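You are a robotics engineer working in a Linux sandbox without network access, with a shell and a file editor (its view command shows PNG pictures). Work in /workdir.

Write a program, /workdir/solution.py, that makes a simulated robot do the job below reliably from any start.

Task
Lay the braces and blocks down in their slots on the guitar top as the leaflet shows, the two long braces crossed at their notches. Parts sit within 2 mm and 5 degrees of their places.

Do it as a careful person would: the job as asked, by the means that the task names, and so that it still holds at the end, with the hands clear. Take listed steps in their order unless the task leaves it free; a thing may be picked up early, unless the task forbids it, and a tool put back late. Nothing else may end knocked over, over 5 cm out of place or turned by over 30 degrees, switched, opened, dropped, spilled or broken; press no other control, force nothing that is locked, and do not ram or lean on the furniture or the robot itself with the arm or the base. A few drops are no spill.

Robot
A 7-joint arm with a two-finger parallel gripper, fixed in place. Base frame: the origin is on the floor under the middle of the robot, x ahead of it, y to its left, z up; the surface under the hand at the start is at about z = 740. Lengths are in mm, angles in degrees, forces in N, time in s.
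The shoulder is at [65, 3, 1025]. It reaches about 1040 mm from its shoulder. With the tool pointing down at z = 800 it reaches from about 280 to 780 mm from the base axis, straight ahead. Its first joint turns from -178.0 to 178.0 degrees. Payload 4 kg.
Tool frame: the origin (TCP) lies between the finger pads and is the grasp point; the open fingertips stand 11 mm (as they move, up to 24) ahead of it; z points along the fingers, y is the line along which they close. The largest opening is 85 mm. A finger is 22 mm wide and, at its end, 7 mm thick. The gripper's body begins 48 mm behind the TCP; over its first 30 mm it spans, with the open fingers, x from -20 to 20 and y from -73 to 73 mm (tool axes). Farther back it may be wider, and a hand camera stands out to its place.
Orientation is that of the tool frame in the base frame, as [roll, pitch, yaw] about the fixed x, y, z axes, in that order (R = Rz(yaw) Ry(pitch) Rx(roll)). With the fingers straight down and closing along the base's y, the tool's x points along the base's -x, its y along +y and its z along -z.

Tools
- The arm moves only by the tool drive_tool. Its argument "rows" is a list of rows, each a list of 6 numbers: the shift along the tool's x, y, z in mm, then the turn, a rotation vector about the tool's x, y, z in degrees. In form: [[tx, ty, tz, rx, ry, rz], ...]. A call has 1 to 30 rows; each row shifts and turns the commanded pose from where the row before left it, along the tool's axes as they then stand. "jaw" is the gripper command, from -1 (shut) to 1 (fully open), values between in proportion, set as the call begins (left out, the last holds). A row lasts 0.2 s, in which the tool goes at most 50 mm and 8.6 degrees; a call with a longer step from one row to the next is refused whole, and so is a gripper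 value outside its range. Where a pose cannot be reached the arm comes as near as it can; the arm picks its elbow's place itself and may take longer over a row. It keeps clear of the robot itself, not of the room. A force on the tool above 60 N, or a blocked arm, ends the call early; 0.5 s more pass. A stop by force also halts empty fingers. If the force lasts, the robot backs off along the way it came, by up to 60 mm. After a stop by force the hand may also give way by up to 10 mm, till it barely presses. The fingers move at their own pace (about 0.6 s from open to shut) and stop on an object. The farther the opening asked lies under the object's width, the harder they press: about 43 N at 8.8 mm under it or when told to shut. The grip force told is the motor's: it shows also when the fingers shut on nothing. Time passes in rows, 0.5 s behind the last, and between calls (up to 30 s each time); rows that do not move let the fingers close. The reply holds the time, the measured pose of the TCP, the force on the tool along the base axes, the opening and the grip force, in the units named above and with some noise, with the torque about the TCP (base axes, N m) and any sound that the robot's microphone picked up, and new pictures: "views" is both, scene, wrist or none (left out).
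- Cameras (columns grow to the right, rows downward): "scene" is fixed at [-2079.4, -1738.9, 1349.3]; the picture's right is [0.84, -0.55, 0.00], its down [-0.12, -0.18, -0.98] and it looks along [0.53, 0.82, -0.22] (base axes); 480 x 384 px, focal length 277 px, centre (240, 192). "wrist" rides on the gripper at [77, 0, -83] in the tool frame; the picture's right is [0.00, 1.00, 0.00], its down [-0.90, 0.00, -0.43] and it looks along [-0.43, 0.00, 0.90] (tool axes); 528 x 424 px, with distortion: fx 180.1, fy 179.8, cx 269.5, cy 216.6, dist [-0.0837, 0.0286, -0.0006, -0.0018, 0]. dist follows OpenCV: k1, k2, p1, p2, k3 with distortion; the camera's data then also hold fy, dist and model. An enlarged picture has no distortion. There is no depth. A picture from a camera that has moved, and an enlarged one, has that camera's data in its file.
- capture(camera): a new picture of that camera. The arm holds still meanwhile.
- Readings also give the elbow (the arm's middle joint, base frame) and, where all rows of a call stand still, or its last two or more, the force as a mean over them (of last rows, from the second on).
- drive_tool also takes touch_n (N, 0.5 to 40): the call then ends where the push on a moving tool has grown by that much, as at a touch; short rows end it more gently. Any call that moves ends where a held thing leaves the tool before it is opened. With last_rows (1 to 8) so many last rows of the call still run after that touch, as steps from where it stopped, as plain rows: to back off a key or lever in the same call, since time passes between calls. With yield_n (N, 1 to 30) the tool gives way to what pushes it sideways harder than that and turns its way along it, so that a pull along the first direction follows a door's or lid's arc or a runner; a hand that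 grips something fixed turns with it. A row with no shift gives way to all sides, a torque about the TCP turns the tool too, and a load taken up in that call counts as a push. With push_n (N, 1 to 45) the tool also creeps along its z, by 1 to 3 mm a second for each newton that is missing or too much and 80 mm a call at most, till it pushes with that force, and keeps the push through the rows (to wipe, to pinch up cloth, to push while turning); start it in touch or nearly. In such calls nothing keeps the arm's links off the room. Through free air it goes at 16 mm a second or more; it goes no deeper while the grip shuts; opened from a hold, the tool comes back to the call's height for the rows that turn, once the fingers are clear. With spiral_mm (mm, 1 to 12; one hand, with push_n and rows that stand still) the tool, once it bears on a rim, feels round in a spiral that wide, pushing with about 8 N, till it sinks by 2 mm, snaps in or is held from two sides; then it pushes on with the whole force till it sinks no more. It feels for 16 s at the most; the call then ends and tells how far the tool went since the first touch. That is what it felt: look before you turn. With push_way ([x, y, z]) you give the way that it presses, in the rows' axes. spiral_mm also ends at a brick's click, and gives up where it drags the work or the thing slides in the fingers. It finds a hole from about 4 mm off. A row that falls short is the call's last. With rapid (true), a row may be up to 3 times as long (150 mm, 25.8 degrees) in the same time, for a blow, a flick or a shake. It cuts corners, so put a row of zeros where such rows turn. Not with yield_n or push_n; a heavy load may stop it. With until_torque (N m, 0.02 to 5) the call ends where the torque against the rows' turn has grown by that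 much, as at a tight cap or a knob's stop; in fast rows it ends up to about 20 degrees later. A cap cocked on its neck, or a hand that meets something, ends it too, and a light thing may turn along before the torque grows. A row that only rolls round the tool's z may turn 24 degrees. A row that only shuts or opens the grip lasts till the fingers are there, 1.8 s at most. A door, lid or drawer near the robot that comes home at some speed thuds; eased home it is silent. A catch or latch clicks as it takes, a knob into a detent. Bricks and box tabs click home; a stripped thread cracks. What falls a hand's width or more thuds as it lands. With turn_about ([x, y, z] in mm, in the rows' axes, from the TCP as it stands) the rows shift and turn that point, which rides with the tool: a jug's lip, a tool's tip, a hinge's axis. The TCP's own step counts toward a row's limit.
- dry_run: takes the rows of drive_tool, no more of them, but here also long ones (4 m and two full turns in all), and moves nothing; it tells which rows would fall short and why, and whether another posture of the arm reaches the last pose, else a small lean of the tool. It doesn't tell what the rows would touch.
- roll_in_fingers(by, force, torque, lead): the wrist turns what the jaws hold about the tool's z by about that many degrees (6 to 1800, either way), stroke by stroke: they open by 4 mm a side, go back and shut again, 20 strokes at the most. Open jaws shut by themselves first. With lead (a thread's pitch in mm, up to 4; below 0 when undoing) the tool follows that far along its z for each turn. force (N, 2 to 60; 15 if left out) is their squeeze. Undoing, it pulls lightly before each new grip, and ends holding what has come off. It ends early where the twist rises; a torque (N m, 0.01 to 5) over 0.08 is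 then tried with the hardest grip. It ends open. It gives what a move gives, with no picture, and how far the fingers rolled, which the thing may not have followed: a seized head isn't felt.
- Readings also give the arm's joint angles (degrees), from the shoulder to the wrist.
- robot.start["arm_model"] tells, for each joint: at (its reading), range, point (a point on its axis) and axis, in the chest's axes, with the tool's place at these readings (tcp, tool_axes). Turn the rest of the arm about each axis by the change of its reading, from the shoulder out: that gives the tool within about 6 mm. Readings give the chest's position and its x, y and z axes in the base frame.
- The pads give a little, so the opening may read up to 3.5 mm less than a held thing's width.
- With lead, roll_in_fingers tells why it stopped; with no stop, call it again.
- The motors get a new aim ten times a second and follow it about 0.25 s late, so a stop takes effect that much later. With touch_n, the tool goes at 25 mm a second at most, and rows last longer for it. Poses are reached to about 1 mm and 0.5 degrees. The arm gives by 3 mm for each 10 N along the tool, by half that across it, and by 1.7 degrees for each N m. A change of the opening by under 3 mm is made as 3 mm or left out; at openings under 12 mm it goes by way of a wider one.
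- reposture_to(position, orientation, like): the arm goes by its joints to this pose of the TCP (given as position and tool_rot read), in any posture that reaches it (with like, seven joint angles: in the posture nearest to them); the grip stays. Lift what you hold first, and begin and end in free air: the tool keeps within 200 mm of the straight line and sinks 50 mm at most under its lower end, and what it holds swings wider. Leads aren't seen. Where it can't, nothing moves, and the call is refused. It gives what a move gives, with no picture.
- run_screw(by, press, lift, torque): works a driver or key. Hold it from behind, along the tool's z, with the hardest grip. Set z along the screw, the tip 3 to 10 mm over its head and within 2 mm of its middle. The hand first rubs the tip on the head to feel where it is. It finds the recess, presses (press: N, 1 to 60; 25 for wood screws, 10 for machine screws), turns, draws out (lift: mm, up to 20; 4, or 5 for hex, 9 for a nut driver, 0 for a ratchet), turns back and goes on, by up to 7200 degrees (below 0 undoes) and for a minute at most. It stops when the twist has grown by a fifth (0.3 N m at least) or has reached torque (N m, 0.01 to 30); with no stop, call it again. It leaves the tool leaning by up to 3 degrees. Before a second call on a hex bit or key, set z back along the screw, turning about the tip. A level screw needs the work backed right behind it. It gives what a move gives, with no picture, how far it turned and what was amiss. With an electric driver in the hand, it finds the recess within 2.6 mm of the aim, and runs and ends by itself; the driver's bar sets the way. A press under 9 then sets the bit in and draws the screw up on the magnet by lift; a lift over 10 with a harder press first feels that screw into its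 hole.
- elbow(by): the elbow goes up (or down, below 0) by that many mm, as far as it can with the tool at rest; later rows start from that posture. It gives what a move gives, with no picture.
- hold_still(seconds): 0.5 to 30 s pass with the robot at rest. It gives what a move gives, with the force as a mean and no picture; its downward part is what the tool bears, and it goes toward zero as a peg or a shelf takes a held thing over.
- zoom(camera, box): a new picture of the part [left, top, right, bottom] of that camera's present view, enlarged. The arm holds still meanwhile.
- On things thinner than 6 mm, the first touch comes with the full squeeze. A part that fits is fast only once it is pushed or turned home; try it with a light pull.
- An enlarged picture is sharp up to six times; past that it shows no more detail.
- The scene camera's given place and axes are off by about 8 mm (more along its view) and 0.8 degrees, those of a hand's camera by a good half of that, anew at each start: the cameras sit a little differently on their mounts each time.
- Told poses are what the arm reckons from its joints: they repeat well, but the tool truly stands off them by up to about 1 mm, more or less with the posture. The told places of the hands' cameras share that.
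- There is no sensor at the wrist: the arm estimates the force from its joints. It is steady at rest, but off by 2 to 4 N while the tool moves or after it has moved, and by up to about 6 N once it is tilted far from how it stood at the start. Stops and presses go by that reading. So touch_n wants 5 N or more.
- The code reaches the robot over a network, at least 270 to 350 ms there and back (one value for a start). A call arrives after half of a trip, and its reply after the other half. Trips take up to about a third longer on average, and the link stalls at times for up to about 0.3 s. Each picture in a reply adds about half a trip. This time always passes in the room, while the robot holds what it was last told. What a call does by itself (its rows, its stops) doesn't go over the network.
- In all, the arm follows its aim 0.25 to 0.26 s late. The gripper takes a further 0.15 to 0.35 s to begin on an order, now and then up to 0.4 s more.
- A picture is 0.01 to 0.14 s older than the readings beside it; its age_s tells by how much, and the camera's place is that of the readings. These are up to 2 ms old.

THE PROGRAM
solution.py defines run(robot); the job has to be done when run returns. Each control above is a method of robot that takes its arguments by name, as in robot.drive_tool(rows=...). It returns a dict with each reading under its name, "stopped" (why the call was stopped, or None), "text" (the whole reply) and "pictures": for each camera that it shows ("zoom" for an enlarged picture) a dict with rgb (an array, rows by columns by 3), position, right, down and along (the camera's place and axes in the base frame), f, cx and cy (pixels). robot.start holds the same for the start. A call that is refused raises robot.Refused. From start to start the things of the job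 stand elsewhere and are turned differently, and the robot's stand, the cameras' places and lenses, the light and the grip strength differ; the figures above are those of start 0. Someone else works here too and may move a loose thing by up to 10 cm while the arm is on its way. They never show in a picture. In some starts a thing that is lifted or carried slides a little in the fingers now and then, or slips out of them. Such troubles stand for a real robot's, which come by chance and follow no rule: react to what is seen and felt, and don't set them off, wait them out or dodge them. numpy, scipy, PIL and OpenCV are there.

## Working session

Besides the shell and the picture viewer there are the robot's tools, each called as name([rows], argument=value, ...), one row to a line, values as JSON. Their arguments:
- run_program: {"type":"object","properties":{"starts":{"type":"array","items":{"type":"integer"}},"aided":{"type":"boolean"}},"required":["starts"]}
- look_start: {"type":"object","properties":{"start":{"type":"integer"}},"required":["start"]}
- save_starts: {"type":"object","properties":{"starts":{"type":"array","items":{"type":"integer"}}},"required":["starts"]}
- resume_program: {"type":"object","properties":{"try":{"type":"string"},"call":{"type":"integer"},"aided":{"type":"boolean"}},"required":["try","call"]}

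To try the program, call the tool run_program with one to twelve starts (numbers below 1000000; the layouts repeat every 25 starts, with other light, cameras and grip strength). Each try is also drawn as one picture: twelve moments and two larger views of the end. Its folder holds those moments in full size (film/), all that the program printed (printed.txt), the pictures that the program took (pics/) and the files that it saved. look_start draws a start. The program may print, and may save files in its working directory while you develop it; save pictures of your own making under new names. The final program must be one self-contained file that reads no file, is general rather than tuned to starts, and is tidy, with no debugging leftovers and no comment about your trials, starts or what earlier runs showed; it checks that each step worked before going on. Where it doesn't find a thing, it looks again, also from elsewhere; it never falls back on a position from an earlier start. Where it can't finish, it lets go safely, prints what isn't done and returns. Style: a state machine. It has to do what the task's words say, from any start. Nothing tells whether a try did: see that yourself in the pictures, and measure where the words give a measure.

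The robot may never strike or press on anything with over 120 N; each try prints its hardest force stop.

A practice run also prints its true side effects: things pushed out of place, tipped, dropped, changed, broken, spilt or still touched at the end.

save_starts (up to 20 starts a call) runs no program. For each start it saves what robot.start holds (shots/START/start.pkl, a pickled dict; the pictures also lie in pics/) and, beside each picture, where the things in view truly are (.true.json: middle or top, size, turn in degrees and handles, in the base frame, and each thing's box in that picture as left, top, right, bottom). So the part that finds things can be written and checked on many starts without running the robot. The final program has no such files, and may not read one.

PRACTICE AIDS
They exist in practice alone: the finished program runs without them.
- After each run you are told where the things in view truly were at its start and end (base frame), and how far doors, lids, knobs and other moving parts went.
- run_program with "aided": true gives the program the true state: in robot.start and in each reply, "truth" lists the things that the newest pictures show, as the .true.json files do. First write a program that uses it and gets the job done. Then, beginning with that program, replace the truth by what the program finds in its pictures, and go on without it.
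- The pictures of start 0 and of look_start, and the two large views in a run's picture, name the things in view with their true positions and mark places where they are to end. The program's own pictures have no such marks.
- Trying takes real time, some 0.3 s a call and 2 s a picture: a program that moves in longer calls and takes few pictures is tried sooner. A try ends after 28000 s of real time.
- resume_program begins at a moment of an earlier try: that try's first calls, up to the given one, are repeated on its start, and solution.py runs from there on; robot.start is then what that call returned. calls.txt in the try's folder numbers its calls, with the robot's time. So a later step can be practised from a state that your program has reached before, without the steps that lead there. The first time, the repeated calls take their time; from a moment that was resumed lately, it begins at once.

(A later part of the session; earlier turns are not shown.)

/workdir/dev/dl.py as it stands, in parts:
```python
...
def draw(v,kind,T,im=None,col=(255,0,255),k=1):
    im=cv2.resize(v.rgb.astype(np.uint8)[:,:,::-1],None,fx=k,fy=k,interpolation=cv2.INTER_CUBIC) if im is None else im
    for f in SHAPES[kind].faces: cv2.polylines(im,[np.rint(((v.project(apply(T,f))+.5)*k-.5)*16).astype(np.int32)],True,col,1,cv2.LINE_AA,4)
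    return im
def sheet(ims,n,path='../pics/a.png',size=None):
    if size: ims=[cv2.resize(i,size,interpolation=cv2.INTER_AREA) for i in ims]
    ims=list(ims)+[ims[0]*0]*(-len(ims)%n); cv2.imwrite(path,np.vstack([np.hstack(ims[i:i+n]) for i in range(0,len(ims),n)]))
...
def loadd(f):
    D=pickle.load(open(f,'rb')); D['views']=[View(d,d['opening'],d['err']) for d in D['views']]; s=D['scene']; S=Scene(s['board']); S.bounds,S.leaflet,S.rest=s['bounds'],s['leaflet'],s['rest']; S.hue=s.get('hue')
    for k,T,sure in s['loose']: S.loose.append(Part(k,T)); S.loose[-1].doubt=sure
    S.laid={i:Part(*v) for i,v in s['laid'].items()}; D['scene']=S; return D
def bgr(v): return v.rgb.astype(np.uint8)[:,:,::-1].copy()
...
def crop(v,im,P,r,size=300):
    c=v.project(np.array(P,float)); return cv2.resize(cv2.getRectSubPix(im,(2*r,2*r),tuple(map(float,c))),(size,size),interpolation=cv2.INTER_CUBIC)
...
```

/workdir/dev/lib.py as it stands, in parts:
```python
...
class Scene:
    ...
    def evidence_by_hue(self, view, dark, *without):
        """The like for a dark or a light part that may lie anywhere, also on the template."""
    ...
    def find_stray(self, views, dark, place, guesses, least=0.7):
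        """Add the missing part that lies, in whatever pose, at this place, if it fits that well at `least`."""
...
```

```bash
cd /workdir/dev; cat > t65.py <<'E'
from dl import *
import sys
ims=[]
for a in sys.argv[1:]:
    D=loadd(f'../runs/{a}.pkl'); S=D['scene']; P=D['place']
    fits=[]; j=S.judge
    def judge(*a,**k):
        r=j(*a,**k); fits.append((a[1],*r)); return r
    S.judge=judge; k=len(S.loose); S.find_stray(D['views'],D['dark'],P,D['guesses']); del S.loose[k:]
    for f in fits: print(round(f[2]),round(f[3],2),round(np.degrees(np.arccos(f[1][2,2]))),end=' | ')
    print()
    best=max(fits[-6:],key=lambda f:f[2])
    for v in D['views']:
        _,unk,wood,bare=S.evidence_by_hue(v,D['dark']); im=bgr(v); im[wood]=im[wood]*0.8+(0,0,50)
        draw(v,best[0],best[1],im,(255,255,255))
        ims.append(crop(v,im,best[1][:3,3],int(v.focal[0]*110/np.linalg.norm(P-v.eye)),350))
sheet(ims,4)
E
python3 t65.py 047_start0/d006 047_start4/d006
```

```text
   strays [('thick', 10478, 1.0), ('thick', 10478, 1.0), ('thick', 10492, 0.99), ('thick', 10186, 0.98), ('thick', 10430, 0.99), ('thick', 10160, 0.99)]
7445 0.9 13 | 6734 0.82 147 | 10446 1.0 90 | 9909 0.98 27 | 10288 0.99 156 | 9936 0.98 27 | 10347 0.99 38 | 10514 1.0 90 | 10282 0.99 145 | 10350 0.99 156 | 6370 0.77 150 | 4182 0.53 93 | 7432 0.87 28 | 10478 1.0 90 | 10478 1.0 90 | 10492 0.99 154 | 10186 0.98 34 | 10430 0.99 154 | 10160 0.99 147 | 
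   strays [('thick', 10076, 0.98), ('thick', 9869, 0.98), ('thick', 10075, 0.98), ('thick', 9893, 0.98), ('thick', 8839, 1.0), ('thick', 8782, 1.0)]
9901 0.99 28 | 4001 0.6 136 | 8995 1.0 93 | 10405 0.99 29 | 8606 0.99 157 | 10230 0.99 29 | 9721 0.98 34 | 8910 1.0 93 | 8332 0.99 146 | 8635 0.99 157 | 4961 0.77 162 | 3515 0.51 117 | 4816 0.69 36 | 10076 0.98 32 | 9869 0.98 31 | 10075 0.98 31 | 9893 0.98 32 | 8839 1.0 95 | 8782 1.0 95 | 
```

View /workdir/pics/a.png

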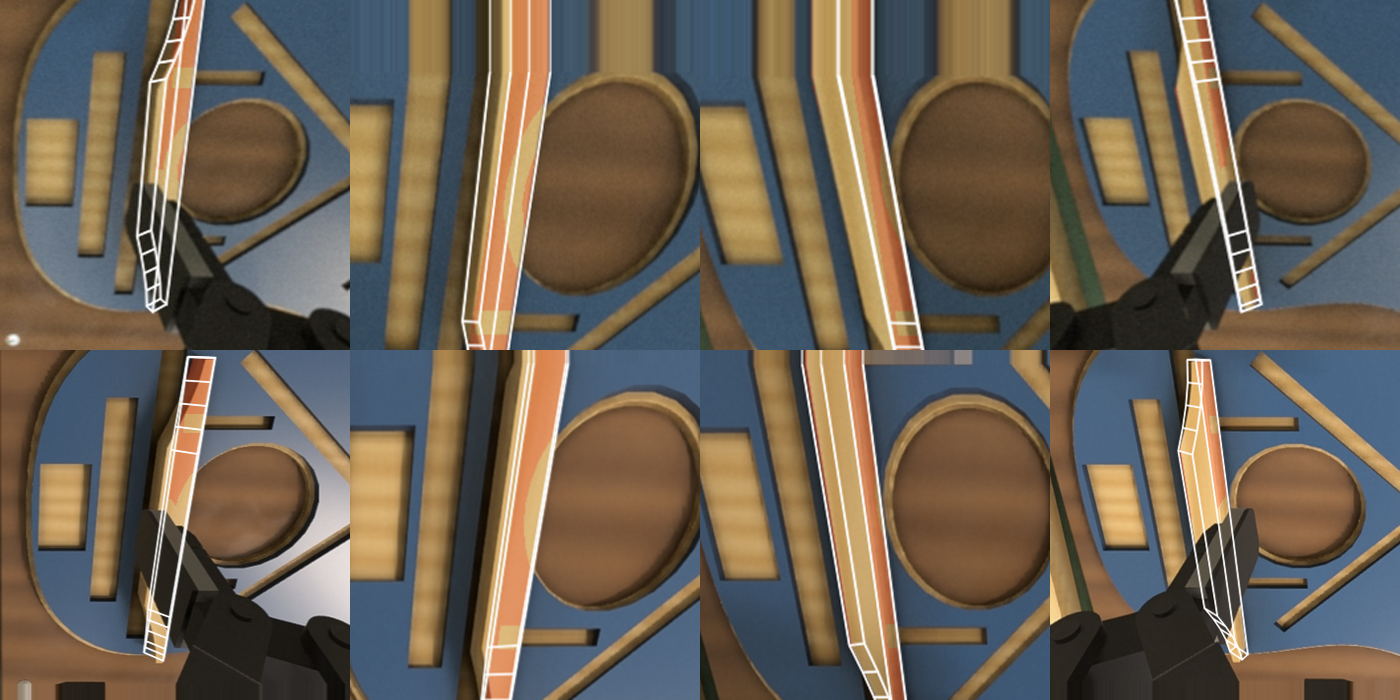

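```bash
cd /workdir/dev; ls; cat mk.sh; wc -l p*.py devlog.py; cat h.sh
```

```text
b10.txt
b2.txt
b3.txt
b4.txt
b5.txt
b6.txt
b7.txt
b8.txt
b9.txt
base.py
devlog.py
dl.py
e1.py
e2.py
e3.py
e4.py
e5.py
e6.py
e7.py
e8.py
ed.py
f.sh
g.sh
g17.npy
h.sh
hook_drop.py
hook_probe.py
hook_roll.py
hook_roll2.py
hook_tilt.py
lg.sh
lg2.sh
lib.py
mk.sh
p1_geo.py
p2_vis.py
p2b_fit.py
p3_arm.py
p4_scene.py
p5_plan.py
p6_job.py
res.py
rim.npy
side.txt
t1.py
t10.py
t11.py
t12.py
t13.py
t14.py
t15.py
t16.py
t17.py
t2.py
t20.py
t21.py
t23.py
t24.py
t25.py
t26.py
t27.py
t28.py
t29.py
t3.py
t30.py
t31.py
t32.py
t33.py
t34.py
t35.py
t36.py
t37.py
t38.py
t4.py
t40.py
t41.py
t42.py
t43.py
t44.py
t45.py
t46.py
t47.py
t48.py
t49.py
t5.py
t50.py
t51.py
t52.py
t53.py
t54.py
t55.py
t56.py
t57.py
t58.py
t59.py
t6.py
t60.py
t61.py
t62.py
t63.py
t64.py
t65.py
t7.py
t8.py
t9.py
tab.py
v0.py
vars.txt
x_fine.py
x_roll.py
x_roll2.py
x_roll3.py
x_survey.py
cd /workdir/dev; cat p1_geo.py p2_vis.py p2b_fit.py p3_arm.py p4_scene.py $(ls p5_plan.py p6_job.py 2>/dev/null) > lib.py
cat lib.py devlog.py > ../solution.py
   231 p1_geo.py
   251 p2_vis.py
    46 p2b_fit.py
   144 p3_arm.py
   373 p4_scene.py
   370 p5_plan.py
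   708 p6_job.py
    31 devlog.py
  2154 total
#!/bin/sh
# h.sh run from to [width]: like g.sh but with touch heights folded into one line
python3 - "$@" <<'P'
import sys,re
run,a,b=sys.argv[1],float(sys.argv[2]),float(sys.argv[3]); w=int(sys.argv[4]) if len(sys.argv)>4 else 130
out=[]; cur=''
for l in open(f'../runs/{run}/log.txt'):
    try: t=float(l.split()[0])
    except Exception: continue
    if not a<=t<=b: continue
    s=re.sub(r'\s+',' ',re.sub(r'np.float64|array|[()\']','',l[6:])).strip().replace('-0.,','0,').replace('.,',',').replace('.]',']').replace('[ ','[')
    s=re.sub('; the commanded.*','',s); k=s.split()[0]
    if k in('at','reg','seen','opening','traces','down','arc'): continue
    if k=='touch': cur+=' %.1f'%-float(s[s.find('[')+1:].split()[2]); continue
    if k=='state':
        n=s.split()[1]
        if n in('choose','select','approach','grip','carry','release','check','examine','recover','clear_template'): continue
        cur+=' |'+{'rest_on_rim':'rim','press_home':'home'}.get(n,n); continue
    if k=='look': cur+=' look'+s[s.rfind(']')+1:]; continue
    if k=='grip': cur+=' grip '+s.split()[1]; continue
    if k=='inhand': cur+=' ih'+re.sub(r' -?0 tilt 0','',s[s.find('#')-1:]).replace('truth ',''); continue
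    if k=='check':
        m=re.match(r'check \[(.*?)\] (\S+) wrong (\d+) (\d+) slot (\d+)',s); v=[abs(float(x)) for x in m[1].split()]
        cur+=' ok' if float(m[2])>.6 and int(m[3])<=int(m[4]) and v[0]<2.5 and v[1]<1.7 else ' '+s; continue
    if k=='round': cur+=' round '+s[s.find('#'):]; continue
    if k=='strays': cur+=' '+s[:36]; continue
    if k=='pushed': continue
    if cur: out.append(cur)
    cur=f'{t:.0f} '+s[:w]
out.append(cur); print('\n'.join(out))
P
```

```bash
cd /workdir/dev; cat p6_job.py
```

```text
# ------------------------------------------------------------------ the job
# Stations over the board: x, y, the camera's side, lean and distance.
OVER_BOARD = [(-20, 0, 0, 22, 300), (0, 0, 100, 15, 260), (0, 90, 50, 0, 190),
              (0, -90, -50, 0, 190), (0, 0, -100, 15, 260)]
# Stations over the bench: x, y and lean.
OVER_BENCH = [(-70, -200, 3), (-70, -440, 3), (90, -440, 25), (90, -200, 25),
              (90, 200, 25), (90, 410, 25), (-70, 410, 3), (-70, 200, 3)]
# Ways to slide a part that does not drop into its slot: along, across, and its ends round.
SLIDES = [[], [(3, 0, 0), (-3, 0, 0)], [(3, 1.3, 0), (-3, 1.3, 0), (-3, -1.3, 0), (3, -1.3, 0)],
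          [(0, 0, 3.5), (0, 0, -3.5), (0, 0, 0), (0, 3, 0), (0, -3, 0)],
          [(4.5, 2.2, 1.2), (-4.5, 2.2, -1.2), (-4.5, 0, 1.2), (4.5, 0, -1.2), (4.5, -2.2, 1.2), (-4.5, -2.2, -1.2)]]
PRELOAD = 2.2


class GiveUp(Exception):
    """The job cannot be finished."""


def squared(held, shape, opening):
    """The pose in the tool frame once the pads have squared the part up, and its axis between them."""
    axis = int(np.argmax(np.abs(held[1, :3]) - np.abs(shape.size - opening - 0.3) / 6))
    normal, middle = held[:3, axis] * np.copysign(1, held[1, axis]), apply(held, (0, 0, shape.height / 2))
    pivot = middle - np.outer(held[:3, 0], held[:3, 0]) @ middle * (axis != 0)
    turn = np.cross(normal, (0, 1, 0))
    turn *= np.degrees(np.arccos(np.clip(normal[1], -1, 1))) / (np.linalg.norm(turn) + 1e-12)
    return pose(pivot * (1, 0, 1)) @ twist(np.r_[0, 0, 0, turn]) @ pose(-pivot) @ held, axis


class Job:
    """A state machine: each state is a method that returns the next state."""

    def __init__(self, robot):
        self.robot, self.arm = robot, Arm(robot)
        self.scene = self.planner = None
        self.slot = self.part = self.grasp = self.held = self.seat = self.stroke = None
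        self.sightings, self.searches, self.tries = 0, 0, collections.Counter()
        self.bench_views, self.bad_places = [], []
        self.review_due, self.doubtful, self.vouched = False, [], set()

    def run(self):
        state = self.find_template
        while state is not None:
            try:
                log('state', state.__name__)
                state = state()
            except (Blocked, self.robot.Refused) as trouble:
                log('TROUBLE', trouble)
                state = self.recover
            except GiveUp as reason:
                self.give_up(reason)
                state = None

    def count(self, what, limit):
        self.tries[what] += 1
        if self.tries[what] > limit:
            raise GiveUp(what)
        return self.tries[what]

    # -------------------------------------------------------------- helpers
    def travel(self, goal, opening=None):
        points = None if self.held is None else apply(self.held, self.part.shape.points[::3])
        goals = self.planner.route(goal, None if self.held is None else self.part, points, opening)
        if goals is None:
            raise Blocked("no free way")
        self.arm.move(*goals, **({} if opening is None else {"jaw": jaw_for(opening)}))
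        log('   at', np.round(self.arm.reply["joint angles"]).astype(int).tolist())

    def retreat(self, side=None):
        """Draw the hand up and in, clear of everything, and unwind the arm towards the template."""
        arm = self.arm
        arm.command, bearing = arm.tool, arm.bearing(arm.tool, 0)
        lifts = [raised(arm.tool, by) for by in (8, 30, 60) if arm.tool[2, 3] < arm.shoulder[2]] or [arm.tool]
        way = arm.shoulder + apply(pose(yaw=bearing), (370, 0, 60)) - lifts[-1][:3, 3]
        steps = int(np.linalg.norm(way) / 35) + 1
        arm.drive(lifts + [shifted(lifts[-1], way * (i + 1) / steps) for i in range(steps)])
        if side is None:
            side = bearing if self.scene is None else arm.bearing(self.scene.board, 0)
        rest = hand(arm.shoulder + apply(pose(yaw=side), (400, 0, 45)), side, 15)
        try:
            arm.unwind(rest)
        except self.robot.Refused:
            arm.move(rest)

    def within_reach(self, T):
        """T, shifted to or from the shoulder as far as the arm needs."""
        outward = np.r_[(T[:3, 3] - self.arm.shoulder)[:2], 0]
        outward /= np.linalg.norm(outward)
        options = (shifted(T, outward * by) for by in sorted(range(-300, 301, 10), key=abs))
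        return next((option for option in options if self.arm.reaches(option, 4)), T)

    def look_at(self, *solids, margin=12.0):
        """An enlarged picture of these solids."""
        points = np.vstack(solids)
        return self.arm.look(np.vstack([points + step for step in corners((-margin, -margin, 0), (margin, margin, 1))]))

    def visit_sides(self, part, back=0.0):
        """Go to each side of the part in turn, for a slanting look from that far `back`."""
        frame, board = stance(part)[0], self.scene.board
        frame = pose(frame[:3, 3], heading(board) + wrap(heading(frame) - heading(board), 180))
        first = 1 if apply(inv(frame), board[:3, 3])[1] < 0 else -1
        for side in (first, -first):
            stations = (self.within_reach(aimed(apply(frame, (-back, aside * side, 0)), yaw, 15, 190 + back / 2))
                        for aside in (85, 50, 15, -40, -120) for yaw in (heading(frame), heading(board)))
            station = next((T for T in stations if self.planner.route(T, opening=85) is not None), None)
            if station is not None:
                self.travel(station, 85)
            yield side

    def next_slot(self):
        return next((slot for slot in range(len(SLOTS)) if slot not in self.scene.laid), None)

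    def look_from(self, eyes, yaw, *solids, margin):
        """A list of one picture, set right by the slots' rims, from the first of these places that is free; or none."""
        turned = hand((0, 0, 0), yaw, 8)
        for eye in eyes:
            station = self.within_reach(shifted(turned, eye - apply(turned, CAMERA_PLACE)))
            if self.planner.route(station, opening=12) is not None:
                self.travel(station, 12)
                view = self.look_at(*solids, margin=margin)
                view.displace(inv(self.drift(view)))
                return [view]
        return []

    def look_round(self, dark, place, guesses, least=0.7):
        """Look at a place from four sides, for a missing part that may lie there in any pose."""
        scene, views, slot = self.scene, [], self.next_slot()
        size = 25 + max(SHAPES[kind].length for kind in scene.missing() if SHAPES[kind].dark == dark) / 2
        for ahead, left in ((1, 1), (-1, 1), (-1, -1), (1, -1)):
            eyes = [place + scene.board[:3, :3] @ (x * ahead, y * left, 160 + size / 4)
                    for x in (80, 50, 20) for y in (90, 45, 0)]
            views += self.look_from(eyes, heading(scene.board), [place], margin=max(size, 60))
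        kind, seat = SLOTS[slot][0], self.seat_of(slot)
        if np.linalg.norm(seat[:3, 3] - place) < size:
            tipped = [seat @ pose((0, 0, 3), roll=roll) for roll in (50, -50)]
            guesses = guesses + [(LOWER if kind == UPPER else kind, T) for T in [seat] + tipped]
        log('   round', place.round(), dump=dict(views=views, scene=scene, dark=dark, place=place, guesses=guesses))
        if views:
            scene.find_stray(views, dark, place, guesses, least)

    def seat_of(self, slot):
        """The pose that the part is to have; the upper brace goes by the lower one's notch."""
        seat = slot_pose(self.scene.board, slot)
        if SLOTS[slot][0] == UPPER:
            miss = apply(self.scene.laid[slot - 1].pose, (NOTCH_AT, 0, 0)) - apply(seat, (NOTCH_AT, 0, 0))
            seat = shifted(seat, np.r_[np.clip(miss[:2], -0.7, 0.7), 0])
        return seat

    def drift(self, view):
        """How the board is displaced in this view, which is what the arm is off by here."""
        board, marks = register(view, self.scene.board, self.scene.covered(view),
                                (1.5, 1.5, FIXED, FIXED, FIXED, 0.15), (2.5, 1.5, 1))
        log('   reg', untwist(inv(self.scene.board) @ board).round(2), len(marks[0]), round(marks[3], 2))
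        return board @ inv(self.scene.board) if len(marks[0]) > 15 else np.eye(4)

    def sight(self, tool, opening):
        """Look at the loose part from over this pose.  Gives its displacement, None if it is gone."""
        scene, part = self.scene, self.part
        self.travel(raised(tool, ABOVE), opening)
        view = self.look_at(part.solid(), margin=20)
        if scene.on_board(part.solid()):
            bare, mask = scene.evidence_by_hue(view, part.shape.dark, part)[3], view.paint_part(part.kind, part.pose)
            T, truth = part.pose, float((mask & bare).sum() < 0.35 * mask.sum())
        else:
            T, _, truth = scene.judge([scene.evidence(view, part)], part.kind, part.pose)
        log('   look', untwist(inv(part.pose) @ T).round(2)[[0, 1, 5]], round(truth, 2), dump=dict(views=[view], scene=scene, kind=part.kind, pose=part.pose))
        if truth < 0.6 or np.linalg.norm(T[:3, 3] - part.pose[:3, 3]) > 6:
            scene.loose.remove(part)
            return None
        change, part.pose = T @ inv(part.pose), T
        return change

    def measure_held(self, view, reaches):
        """Find the part's place in the fingers."""
        part, scene = self.part, self.scene
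        hidden = scene.covered(view, part, margin=1) | scene.wooden(view)
        part.pose, share = fit_part([(view, hidden)], part.kind, self.arm.tool @ self.held,
                                    (3, 0.7, FIXED, FIXED, FIXED, 0.5), reaches)
        log('   inhand', untwist(inv(self.arm.tool @ self.held) @ part.pose).round(2)[[0, 1, 5]], round(share, 2), self.arm.opening, dump=dict(views=[view], held=self.held, kind=part.kind, scene=scene))
        self.held = inv(self.arm.tool) @ part.pose

    def hop(self, T, clear):
        """Lift the held part to `clear` over the pose T, and take it across to there."""
        arm, goal = self.arm, raised(T, clear) @ inv(self.held)
        self.steer(arm.path([raised(arm.tool, max(0.0, goal[2, 3] - arm.tool[2, 3])), goal], 20))

    def steer(self, poses):
        if self.arm.drive(poses) or self.has_dropped():
            raise Blocked(self.arm.reply["stopped"])

    def touch_down(self, T, clear, doubt=np.inf):
        """Take the held part to `clear` over the pose T and feel it down.  Gives its height over T."""
        self.hop(T, clear)
        return self.press(T @ inv(self.held), doubt)

    def sink(self, T, ledge):
        """Aim the held part a little under a ledge that high over T, and slide it about till it gets past."""
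        arm, low, length = self.arm, raised(T, ledge - PRELOAD), self.part.shape.length
        goal, rate = low @ inv(self.held), np.degrees(2 / max(length, 100))
        for legs in SLIDES:
            goals = [low @ pose((along, across, 0), rate * turn) @ inv(self.held) for along, across, turn in legs]
            self.steer(arm.path(goals + [goal], 1.0 if legs else 2.0, turn=rate) + [goal])
            log('   sink', round(ledge, 1), len(legs), untwist(inv(T @ inv(self.held)) @ arm.tool).round(2), arm.reply["force"])
            if arm.tool[2, 3] < goal[2, 3] + PRELOAD - 1:
                return True
        return False

    def press(self, goal, doubt=np.inf):
        """Feel down to a touch, and again more firmly if it is higher than `doubt`.  Gives the height over the goal."""
        arm = self.arm
        for force in (9, 22):
            touched = arm.feel(raised(goal, min(-22, self.scene.level + 10 - goal[2, 3])), force, 2)
            log('   touch', untwist(inv(goal) @ arm.tool).round(2), arm.reply["force"])
            if not touched or self.has_dropped():
                raise Blocked("nothing was felt")
            if arm.tool[2, 3] - goal[2, 3] < doubt:
                break
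        return arm.tool[2, 3] - goal[2, 3]

    def pressing_pose(self, yaw):
        """The shut hand's pose on the middle of the part, once that is home."""
        top = self.scene.level + SLOT_FLOOR + self.part.shape.height
        return hand((*self.seat[:2, 3], top + tip_length(0)), yaw)

    def has_dropped(self):
        return self.held is not None and self.arm.opening < max(self.grasp.width - 3.5, 1.0)

    def let_go(self, opening, lift=ABOVE):
        arm = self.arm
        arm.set_jaws(min(opening, 85), 3)
        self.held = None
        arm.move(raised(arm.tool, 8), raised(arm.tool, lift))

    def seen_in_slot(self, slot, views):
        """Whether the views show the laid part in its slot; its pose is brought up to date."""
        scene, part = self.scene, self.scene.laid[slot]
        seat = max(seatings(part.kind, slot_pose(scene.board, slot)), key=lambda T: T[:3, 0] @ part.pose[:3, 0])
        sights = [(view, scene.covered(view, part, margin=1) | scene.wooden(view, slot)) for view in views]
        T, share = fit_part(sights, part.kind, seat, (2, 2, FIXED, FIXED, FIXED, 2), (2.5, 1.5, 1), SLOT_DEPTH + 0.2)
        wrong = allowed = 0
        for view, hidden in sights:
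            mask = cv2.erode(view.paint_part(part.kind, T).astype(np.uint8), np.ones((3, 3), np.uint8)) > 0
            telling = mask & ~hidden & (part.shape.dark | ~scene.wooden(view))
            wrong += (telling & ((view.blueness > 0.02) | (part.shape.dark & (view.hue < scene.hue)))).sum()
            allowed += 0.4 * telling.sum() + 0.03 * mask.sum()
        miss = untwist(inv(seat) @ T)
        log('   check', miss.round(2)[[0, 1, 5]], round(share, 2), 'wrong', wrong, int(allowed), 'slot', slot)
        good = share > 0.6 and wrong <= allowed and (np.abs(miss[[0, 1, 5]]) < (2.5, 1.7, 4)).all()
        part.pose = T if good else seat
        return good

    def board_views(self, stations):
        """Pictures of the template, each set right by the slots' rims."""
        views = []
        for station in stations:
            self.travel(self.within_reach(station), 85)
            views.append(self.arm.look(box=[100, 70, 430, 335]))
            views[-1].displace(inv(self.drift(views[-1])))
        log('   seen', dump=dict(views=views, scene=self.scene, slot=self.slot))
        return views

    # -------------------------------------------------------------- states: getting to know the bench
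    def find_template(self):
        arm = self.arm
        attempt = self.count("the template was not found", 8)
        patch = blue_patch(arm.view(self.robot.start["pictures"]["wrist"]))
        x, y = (1, 0) if patch is None else patch.mean(0) - arm.shoulder[:2]
        side = np.degrees(np.arctan2(y, x)) + (0, 0, 45, -45, 90, -90, 20, -20)[attempt - 1]
        self.retreat(side)
        view = arm.look(box=[0, 0, *PICTURE_SIZE])
        patch = blue_patch(view)
        if patch is None:
            return self.find_template
        guess = pose((*cv2.minAreaRect(patch)[0], BENCH_Z), side)
        self.seat = place_template(view, guess, 60, np.arange(-180, 180, 4.0))
< truncated lines 277-407 >
...ene, pose=T))
            second, best = np.argsort(open_share)[-2:]
            if open_share[best] > open_share[second] + 0.25:
                (part.kind, part.pose), part.doubt = options[best], None
                return self.choose
        self.count("the long braces cannot be told apart", 6)
        scene.loose.remove(part)
        return self.choose

    def approach(self):
        """Look at the part from over it, and come down round it."""
        arm = self.arm
        self.count(f"the {SLOTS[self.slot][0]} would not go into slot {self.slot + 1}", 24)
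        self.planner.failed.append(self.grasp.tool)
        change = self.sight(self.grasp.tool, self.grasp.opening)
        if change is None:
            self.planner.failed.pop()
            return self.choose
        tool = change @ self.grasp.tool
        arm.move(raised(tool, ABOVE - 12))
        if arm.descend(tool, (7, 4, 0)):
            arm.feel(tool, 7, 3)
        log('   down', untwist(inv(tool) @ arm.tool).round(2), arm.reply["stopped"])
        if arm.tool[2, 3] < tool[2, 3] + 1.5:
            return self.grip
        points = apply(inv(arm.tool) @ self.part.pose, self.part.shape.points)
        deep_enough = points[np.abs(points[:, 0]) < FINGER_HALF, 2].min(initial=99) < tip_length(self.grasp.width) - 4
        arm.move(raised(arm.tool, 0.8 if deep_enough else ABOVE))
        self.part.doubt = None if deep_enough else "stance"
        return self.grip if deep_enough else self.choose

    def grip(self):
        arm, part, grasp = self.arm, self.part, self.grasp
        arm.set_jaws(0, 3)
        log('   grip', arm.opening, arm.reply["gripper_force"], arm.reply["force"])
        held, axis = squared(inv(arm.tool) @ part.pose, part.shape, arm.opening)
        width = part.shape.size[axis] if grasp.purpose == MOVE else grasp.width
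        if not max(width - 3.5, 1.0) < arm.opening < min(width + (6 if grasp.purpose == MOVE else 2), grasp.opening - 2):
            self.let_go(grasp.opening)
            part.doubt = "stance"
            return self.choose
        self.planner.failed.clear()
        self.grasp, self.held, self.sightings = grasp._replace(width=width), held, 0
        if grasp.purpose != LAY:
            return self.set_down
        self.held = held @ pose(yaw=90 * (axis == 0))
        self.measure_held(self.look_at(part.solid()), (2, 1.5, 1))
        return self.carry

    # -------------------------------------------------------------- states: laying it
    def carry(self):
        """Bring the part beside its slot, and see both in one picture."""
        arm, part = self.arm, self.part
        laying = self.planner.laying(part, self.held, self.seat_of(self.slot), self.grasp.width)
        self.sightings += 1
        if laying is None or self.sightings > 3:
            return self.set_down
        seat = laying[1]
        self.travel(self.planner.hover(part, self.held, seat))
        part.pose = arm.tool @ self.held
        view = self.look_at(part.solid(), apply(seat, part.shape.corners))
        self.measure_held(view, (5, 3, 1.5, 1))
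        self.seat = self.drift(view) @ seat
        return {PLATE: self.lower, UPPER: self.cross}.get(part.kind, self.rest_on_rim)

    def rest_on_rim(self):
        """Rest the part on the mat by its slot, which levels it and tells how low it hangs."""
        arm, part = self.arm, self.part
        rest = self.planner.on_rim(part, self.held, self.seat, self.grasp.width)
        arm.move(raised(rest, HOVER - 6) @ inv(self.held))
        height = self.touch_down(rest, 7, 1.2)
        self.held = inv(arm.tool) @ raised(arm.tool @ self.held, -height)
        return self.lower if abs(height) < 1.2 else self.lift_off

    def cross(self):
        """Lower the upper brace into the lower one's notch, turned a little for more play."""
        height = self.part.shape.height
        turned = self.seat @ pose((NOTCH_AT, 0, 0), -3) @ pose((-NOTCH_AT, 0, 0))
        self.arm.move(raised(turned, HOVER - 6) @ inv(self.held))
        self.arm.move(raised(turned, height + 3) @ inv(self.held))
        return self.lower if self.sink(turned, height) and self.sink(turned, height / 2) else self.lift_off

    def lower(self):
        """Work the part into its slot: past the rim, then with both ends, as far as the fingers let it."""
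        fingertips = apply(inv(self.held), hand_points(round(self.grasp.width)))[:, 2].min()
        lowest = max(0.0, SLOT_DEPTH - fingertips)
        if lowest > 1.2:
            self.touch_down(self.seat, SLOT_DEPTH + 1.5)
            return self.release
        if self.part.kind != UPPER:
            self.hop(self.seat, SLOT_DEPTH + 1.5)
        home = self.sink(self.seat, SLOT_DEPTH) and self.sink(self.seat, lowest + SLOT_DEPTH / 2)
        return self.release if home else self.lift_off

    def lift_off(self):
        """Lift the part straight off the template, to measure it again.  A crossed brace may come along."""
        self.arm.move(raised(self.arm.tool, HOVER))
        if self.part.kind != UPPER:
            return self.carry
        self.scene.loose.append(self.scene.laid.pop(self.slot - 1))
        return self.set_down

    def release(self):
        self.part.pose = self.arm.tool @ self.held
        self.vouched.discard(self.slot)
        self.let_go(self.grasp.width + RELEASE, 15 + self.part.shape.height / 2)
        return self.press_home

    def press_home(self):
        """Press on the part with the shut fingers, whose height tells whether it is home."""
        arm, part = self.arm, self.part
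        goal = self.pressing_pose(hand_angles(arm.tool)[0])
        arm.move(raised(goal, 10))
        arm.set_jaws(0, 3)
        height = self.press(goal, 0.9)
        across = 1.0 if part.shape.width > part.shape.height else 0.6
        for sweep in (4.0, 7.0):
            if 0.9 < height < SLOT_DEPTH + 1.5:
                legs = [(0, 0), (1, 0), (-1, 0), (0, 0), (0, across), (0, -across), (0, 0)]
                arm.drive(arm.path([goal @ pose((sweep * x, sweep * y, 5 - height)) for x, y in legs]
                                   + [raised(goal, height + 3)], 3))
                height = self.press(goal)
        arm.move(raised(arm.tool, 8), raised(goal, ABOVE), jaw=jaw_for(part.shape.width + RELEASE))
        if not -1.8 < height <= 0.9:
            part.doubt = "stance"
            return self.choose
        self.scene.loose.remove(part)
        self.scene.laid[self.slot] = part
        self.review_due |= self.next_slot() is None
        return self.check

    def check(self):
        """See that the part has stayed in its slot."""
        view = self.look_at(self.part.solid(), margin=25)
        view.displace(inv(self.drift(view)))
        log('   seen', dump=dict(views=[view], scene=self.scene, slot=self.slot))
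        if not self.seen_in_slot(self.slot, [view]) and self.slot not in self.vouched:
            self.doubtful.append(self.slot)
        return self.choose

    def inspect(self):
        """Look at a doubtful slot from two sides."""
        scene, slot = self.scene, self.doubtful[-1]
        target = raised(slot_pose(scene.board, slot), 5)[:3, 3]
        views = self.board_views(aimed(target, heading(scene.board) + yaw, 10, 200) for yaw in (-70, 70))
        if not self.seen_in_slot(self.doubtful.pop(), views):
            scene.loose.append(scene.laid.pop(slot))
            scene.loose[-1].doubt = "stance"
        return self.choose

    def review(self):
        """Look over the whole template with the hand clear of it."""
        views = self.board_views(board_stations(self.scene.board)[::-1])
        self.doubtful = [slot for slot in self.scene.laid if not self.seen_in_slot(slot, views) and slot not in self.vouched]
        self.review_due = False
        return self.choose

    def finish(self):
        self.arm.move(raised(self.arm.tool, 30))
        print("All braces and blocks lie in their slots.")

    # -------------------------------------------------------------- states: getting a part within reach
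    def clear_template(self):
        """Press home a stray part that has come to lie in the slot; take any other off the template."""
        part, kind, seat = self.part, SLOTS[self.slot][0], self.seat_of(self.slot)
        self.review_due, self.grasp = True, self.planner.grasp(part, MOVE)[1]
        log('   clear', part.kind, untwist(inv(self.scene.board) @ part.pose).round(), self.grasp and np.round(self.grasp[1:-1]))
        misses = np.abs([untwist(inv(T) @ part.pose) for T in seatings(part.kind, seat) + [seat @ pose(yaw=180)]])
        if (part.shape.size == SHAPES[kind].size).all() and (misses < (3.5, 3.5, 4, 20, 8, 6)).all(1).any():
            self.tries["found in", self.slot] += 1
            if self.tries["found in", self.slot] <= (4 if self.grasp is None else 1):
                self.seat, part.kind, part.pose, part.doubt = seat, kind, seat, None
                self.vouched.add(self.slot)
                yaw = heading(self.scene.board) + wrap(heading(seat) - heading(self.scene.board), 180)
                self.travel(raised(self.pressing_pose(yaw), HOVER), part.shape.width + RELEASE)
                return self.press_home
        return self.make_room if self.grasp is None else self.approach

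    def set_down(self):
        """Put the part down in the open, to take it anew."""
        arm, part = self.arm, self.part
        unsure = self.grasp.purpose == TURN or self.scene.on_board(part.solid()) or not part.level
        place = self.planner.free_place(part, self.held, self.grasp, self.bad_places)
        if place is None:
            raise GiveUp(f"there is no room to set the {part.kind} down")
        self.travel(raised(place, 25))
        if self.press(place, 5.5) > 5.5:
            self.count("the bench is not clear", 4)
            self.bad_places.append(place[:3, 3])
            return self.set_down
        part.pose = arm.tool @ self.held
        frame, _ = stance(part)
        part.pose = pose((*frame[:2, 3], self.scene.level), heading(frame)) @ inv(frame) @ part.pose
        if unsure or part.pose[2, 2] < 0.5:
            part.doubt = "stance"
        arm.move(raised(arm.tool, 1.2))
        self.let_go(arm.opening + RELEASE + 2)
        return self.choose

    def stand_up(self):
        """Turn a fallen part over in the hand or by a push, or first make or find room for that."""
        part = self.part
        if self.scene.lies_flat(part):
            self.grasp = self.planner.grasp(part, TURN)[1]
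            if self.grasp is not None:
                return self.approach
            self.stroke = self.planner.tipping(part)
            if self.stroke is not None:
                return self.push
            places = self.planner.rolling_places(part) if needs_rolling(part) else []
            if places and places[0][1]:
                self.planner.kept_free, (self.part, *_) = places[0]
        self.grasp = self.planner.grasp(self.part, MOVE)[1]
        return self.make_room if self.grasp is None else self.approach

    def make_room(self):
        """Drag a part that cannot be gripped into the open, or else get a neighbour out of the way."""
        part = self.part

        def gap(other):
            return np.linalg.norm(apply(other.pose, other.shape.points[::4])[:, None]
                                  - apply(part.pose, part.shape.points[::4]), axis=2).min()

        for self.part in sorted((other for other in self.scene.loose if gap(other) < 40), key=gap):
            self.grasp = None if self.part is part else self.planner.grasp(self.part, MOVE)[1]
            if self.grasp is not None:
                return self.approach
            self.stroke = self.planner.drag(self.part)
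            if self.stroke is not None and self.tries["drags", self.slot, self.part.kind] < 4:
                self.tries["drags", self.slot, self.part.kind] += 1
                return self.push
        self.part, self.grasp = part, self.planner.grasp(part, MOVE, daring=True)[1]
        if self.grasp is None:
            raise GiveUp(f"the {part.kind} cannot be reached")
        return self.approach

    def push(self):
        """Make the planned stroke with the shut fingers, its height taken from a touch at its start."""
        arm = self.arm
        self.count(f"the {SLOTS[self.slot][0]} would not go into slot {self.slot + 1}", 24)
        change = self.sight(self.stroke.start, 60)
        if change is None:
            return self.choose
        start, end = change @ self.stroke.start, change @ self.stroke.end
        arm.move(raised(start, 45), jaw=-1)
        arm.set_jaws(0, 3)
        arm.move(raised(start, 25))
        height = self.press(start, 2.5)
        if height < 2.5:
            end = raised(end, height)
            arm.move(raised(start, end[2, 3] - start[2, 3]))
            if not arm.feel(end, 30, 3):
                log('   pushed', untwist(inv(end) @ arm.tool).round(2), arm.reply["force"])
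                arm.drive([shifted(end, step) for step in self.stroke.arc], touch_n=30)
            log('   arc', arm.reply["force"], arm.reply["stopped"])
            self.part.pose = change @ self.stroke.result
        self.planner.failed.clear()
        arm.move(raised(arm.tool, 8), raised(arm.tool, ABOVE))
        return self.examine

    # -------------------------------------------------------------- states: trouble
    def recover(self):
        """Get clear after a move that went wrong, and see whether the part is still held."""
        arm = self.arm
        log('   opening', arm.opening, arm.tool[:3, 3].round())
        if self.has_dropped():
            self.scene.loose.remove(self.part)
            self.held = None
        else:
            self.count("the arm was blocked again and again", 12)
        if self.scene is None:
            return self.find_template
        self.retreat()
        return self.choose if self.held is None else self.set_down

    def give_up(self, reason):
        """Put down what is held, draw the hand clear and tell what is left to do."""
        arm = self.arm
        for step in (self.set_down, self.lower_and_open):
            with contextlib.suppress(Blocked, GiveUp, self.robot.Refused):
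                if self.held is not None:
                    step()
        with contextlib.suppress(Blocked, self.robot.Refused):
            self.retreat()
        laid = {} if self.scene is None else self.scene.laid
        print(f"Not finished: {reason}. Not laid:",
              ", ".join(kind for slot, (kind, *_) in enumerate(SLOTS) if slot not in laid))

    def lower_and_open(self):
        arm = self.arm
        arm.command = arm.tool
        arm.feel(raised(arm.tool, self.scene.level - arm.tool[2, 3]), 9, 5)
        self.let_go(arm.opening + 20)


def board_stations(board):
    return [aimed(apply(board, (x, y, MAT_TOP)), heading(board) + yaw, lean, distance)
            for x, y, yaw, lean, distance in OVER_BOARD]


def run(robot):
    Job(robot).run()
```

```bash
cd /workdir/dev; sed -n 275,410p p6_job.py
```

```text
        guess = pose((*cv2.minAreaRect(patch)[0], BENCH_Z), side)
        self.seat = place_template(view, guess, 60, np.arange(-180, 180, 4.0))
        return self.calibrate

    def calibrate(self):
        arm, board, views, boards = self.arm, self.seat, [], []
        for station in board_stations(board):
            arm.move(station, jaw=1)
            views.append(arm.look(box=[100, 70, 430, 335]))
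            boards.append(place_template(views[-1], board, 24, np.arange(-4, 4.1, 1.0)))
        found = calibrate(views, boards, BENCH_Z)
        if found is None:
            return self.find_template
        over_mat = hand(apply(found[0], (60, 45, MAT_TOP + tip_length(0))), heading(board))
        arm.move(raised(over_mat, 60), raised(over_mat, 15), jaw=-1)
        touched = arm.feel(raised(over_mat, -10), 9) and arm.feel(raised(over_mat, -10), 9)
        level = arm.tool[2, 3] - tip_length(0) - MAT_TOP
        arm.move(raised(over_mat, 120))
        found = calibrate(views, boards, level) if touched and abs(level - BENCH_Z) < 5 else None
        if found is None:
            return self.find_template
        log('level', level, found[1].round(2))
        self.scene, arm.mount_error = Scene(found[0]), found[1]
        self.planner = Planner(arm, self.scene)
        return self.survey

    def survey(self):
        arm, scene, views = self.arm, self.scene, []
        again = self.count("parts were not found where they had been seen", 40) - 1
        sway = np.array([np.sin(2.4 * again), np.sin(1.3 * again)]) * (30, 25)
        for x, y, lean in OVER_BENCH:
            target = apply(scene.board, (x + sway[0], y + sway[1], 0))
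            station = self.within_reach(aimed(target, heading(scene.board), lean, 330))
            if scene.bounds is None or views:
                arm.move(station, jaw=1)
            else:
                self.travel(station)
                arm.set_jaws(85, 3)
            views.append(arm.look(box=[45, 0, 485, 353]))
        if scene.leaflet is None:
            scene.map_bench(views)
        scene.drop_moved(views)
        scene.find_parts(views, fallen=again > 0)
        self.bench_views = views
        log('found', len(scene.loose), [p.kind[:6] + f' {p.pose[2, 2]:.2f}' for p in scene.loose if p.doubt == 'stance'], dump=dict(views=views, scene=scene))
        return self.choose

    def search(self):
        """Look for missing parts on the template, and in odd poses on the bench."""
        scene, slot = self.scene, self.next_slot()
        views = self.bench_views + self.board_views(board_stations(scene.board))
        traces = scene.traces(views)[:3] + [(SHAPES[SLOTS[slot][0]].dark, self.seat_of(slot)[:3, 3])]
        log('   traces', [(d, p.round()) for d, p in traces])
        for dark, place in traces:
            if any(SHAPES[kind].dark == dark for kind in scene.missing()):
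                self.look_round(dark, place, [], 0.7 if self.searches < 4 else 0.5)
        return self.choose

    # -------------------------------------------------------------- states: taking a part
    def choose(self):
        """Settle whatever is in doubt or astray, before the next slot has its turn."""
        scene = self.scene
        self.count("the work does not get on", 400)
        self.part = next((p for p in scene.loose if p.doubt == "stance"), None)
        if self.part is not None:
            return self.examine
        self.searches = self.searches + 1 if scene.missing() else 0
        if 0 < self.searches <= 6:
            return self.survey if self.searches % 2 else self.search
        self.slot = self.next_slot()
        self.part = next((p for p in scene.loose if scene.on_board(p.solid())), None)
        if self.part is not None:
            return self.clear_template
        if self.doubtful:
            return self.inspect
        if self.review_due:
            return self.review
        return self.finish if self.slot is None else self.select

    def select(self):
        """Pick the part for the slot, and what to do with it first."""
        scene, kind = self.scene, SLOTS[self.slot][0]
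        standing = [p for p in scene.loose if p.level and p.pose[2, 2] > 0.5]
        parts = [p for p in standing if p.kind == kind and p.doubt is None]
        for purpose in (LAY, MOVE) if parts else ():
            options = [(*self.planner.grasp(p, purpose, self.seat_of(self.slot)), p) for p in parts]
            cost, self.grasp, self.part = min(options, key=lambda option: option[0])
            if self.grasp is not None and len(self.planner.failed) != 2:
                log('SLOT', self.slot, kind, 'cost', round(cost, 1), [round(float(v)) for v in self.grasp[1:-1]], purpose[:4], np.round(hand_angles(inv(self.part.pose) @ self.grasp.tool)))
                return self.approach
        if parts:
            return self.make_room
        for part in scene.loose:
            if part.kind == kind or (kind, part.kind) == (UPPER, LOWER):
                self.part = part
                if part.doubt == "notch" or part not in standing:
                    return self.read_notch if part in standing else self.stand_up
        self.count(f"the {kind} was not found", 2)
        scene.loose.clear()
        self.searches = 0
        return self.choose

    def examine(self):
        """Look closely, from two sides, at a part that has been disturbed."""
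        scene, part = self.scene, self.part
        if scene.on_board(part.solid()):
            scene.loose.remove(part)
            self.look_round(part.shape.dark, part.middle, [(part.kind, part.pose)])
            return self.choose
        views = [self.look_at(part.solid(), margin=35) for _ in self.visit_sides(part, 10 + 0.3 * part.shape.length)]
        scene.loose.remove(part)
        scene.drop_moved(views)
        known = len(scene.loose)
        scene.find_parts(views, fallen=True, close=True)
        if part.doubt == "stance" and part.kind in scene.missing():
            T, _, truth = scene.judge([scene.evidence(view) for view in views], part.kind, part.pose)
            if truth > 0.7:
                scene.add(part.kind, T, None)
        log('examined', [(p.kind, p.pose[2, :3].round(2), (p.middle - part.middle).round()) for p in scene.loose[known:]], dump=dict(views=views, scene=scene))
        return self.choose

    def read_notch(self):
        """Tell the long braces and their ends apart, by a slanting look at the middle."""
        part, scene = self.part, self.scene
        for _ in self.visit_sides(part):
            view = self.look_at(apply(part.pose, corners((-45, -5, 0), (45, 5, 16))))
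            _, unknown, _, bare = scene.evidence(view, part)
            T, _ = fit_part([(view, unknown)], LOWER, part.pose, (FIXED, 4, FIXED, FIXED, FIXED, 2), (4, 2))
            options = [(kind, T @ pose(yaw=turn)) for kind in (LOWER, UPPER) for turn in (0, 180)]
            masks = [view.paint_part(*option) for option in options]
            notches = [np.any(masks, 0) & ~mask for mask in masks]
            open_share = [(notch & bare).sum() / max(notch.sum(), 1) for notch in notches]
            log('   notch', np.round(open_share, 2), dump=dict(views=[view], scene=scene, pose=T))
            second, best = np.argsort(open_share)[-2:]
            if open_share[best] > open_share[second] + 0.25:
                (part.kind, part.pose), part.doubt = options[best], None
```

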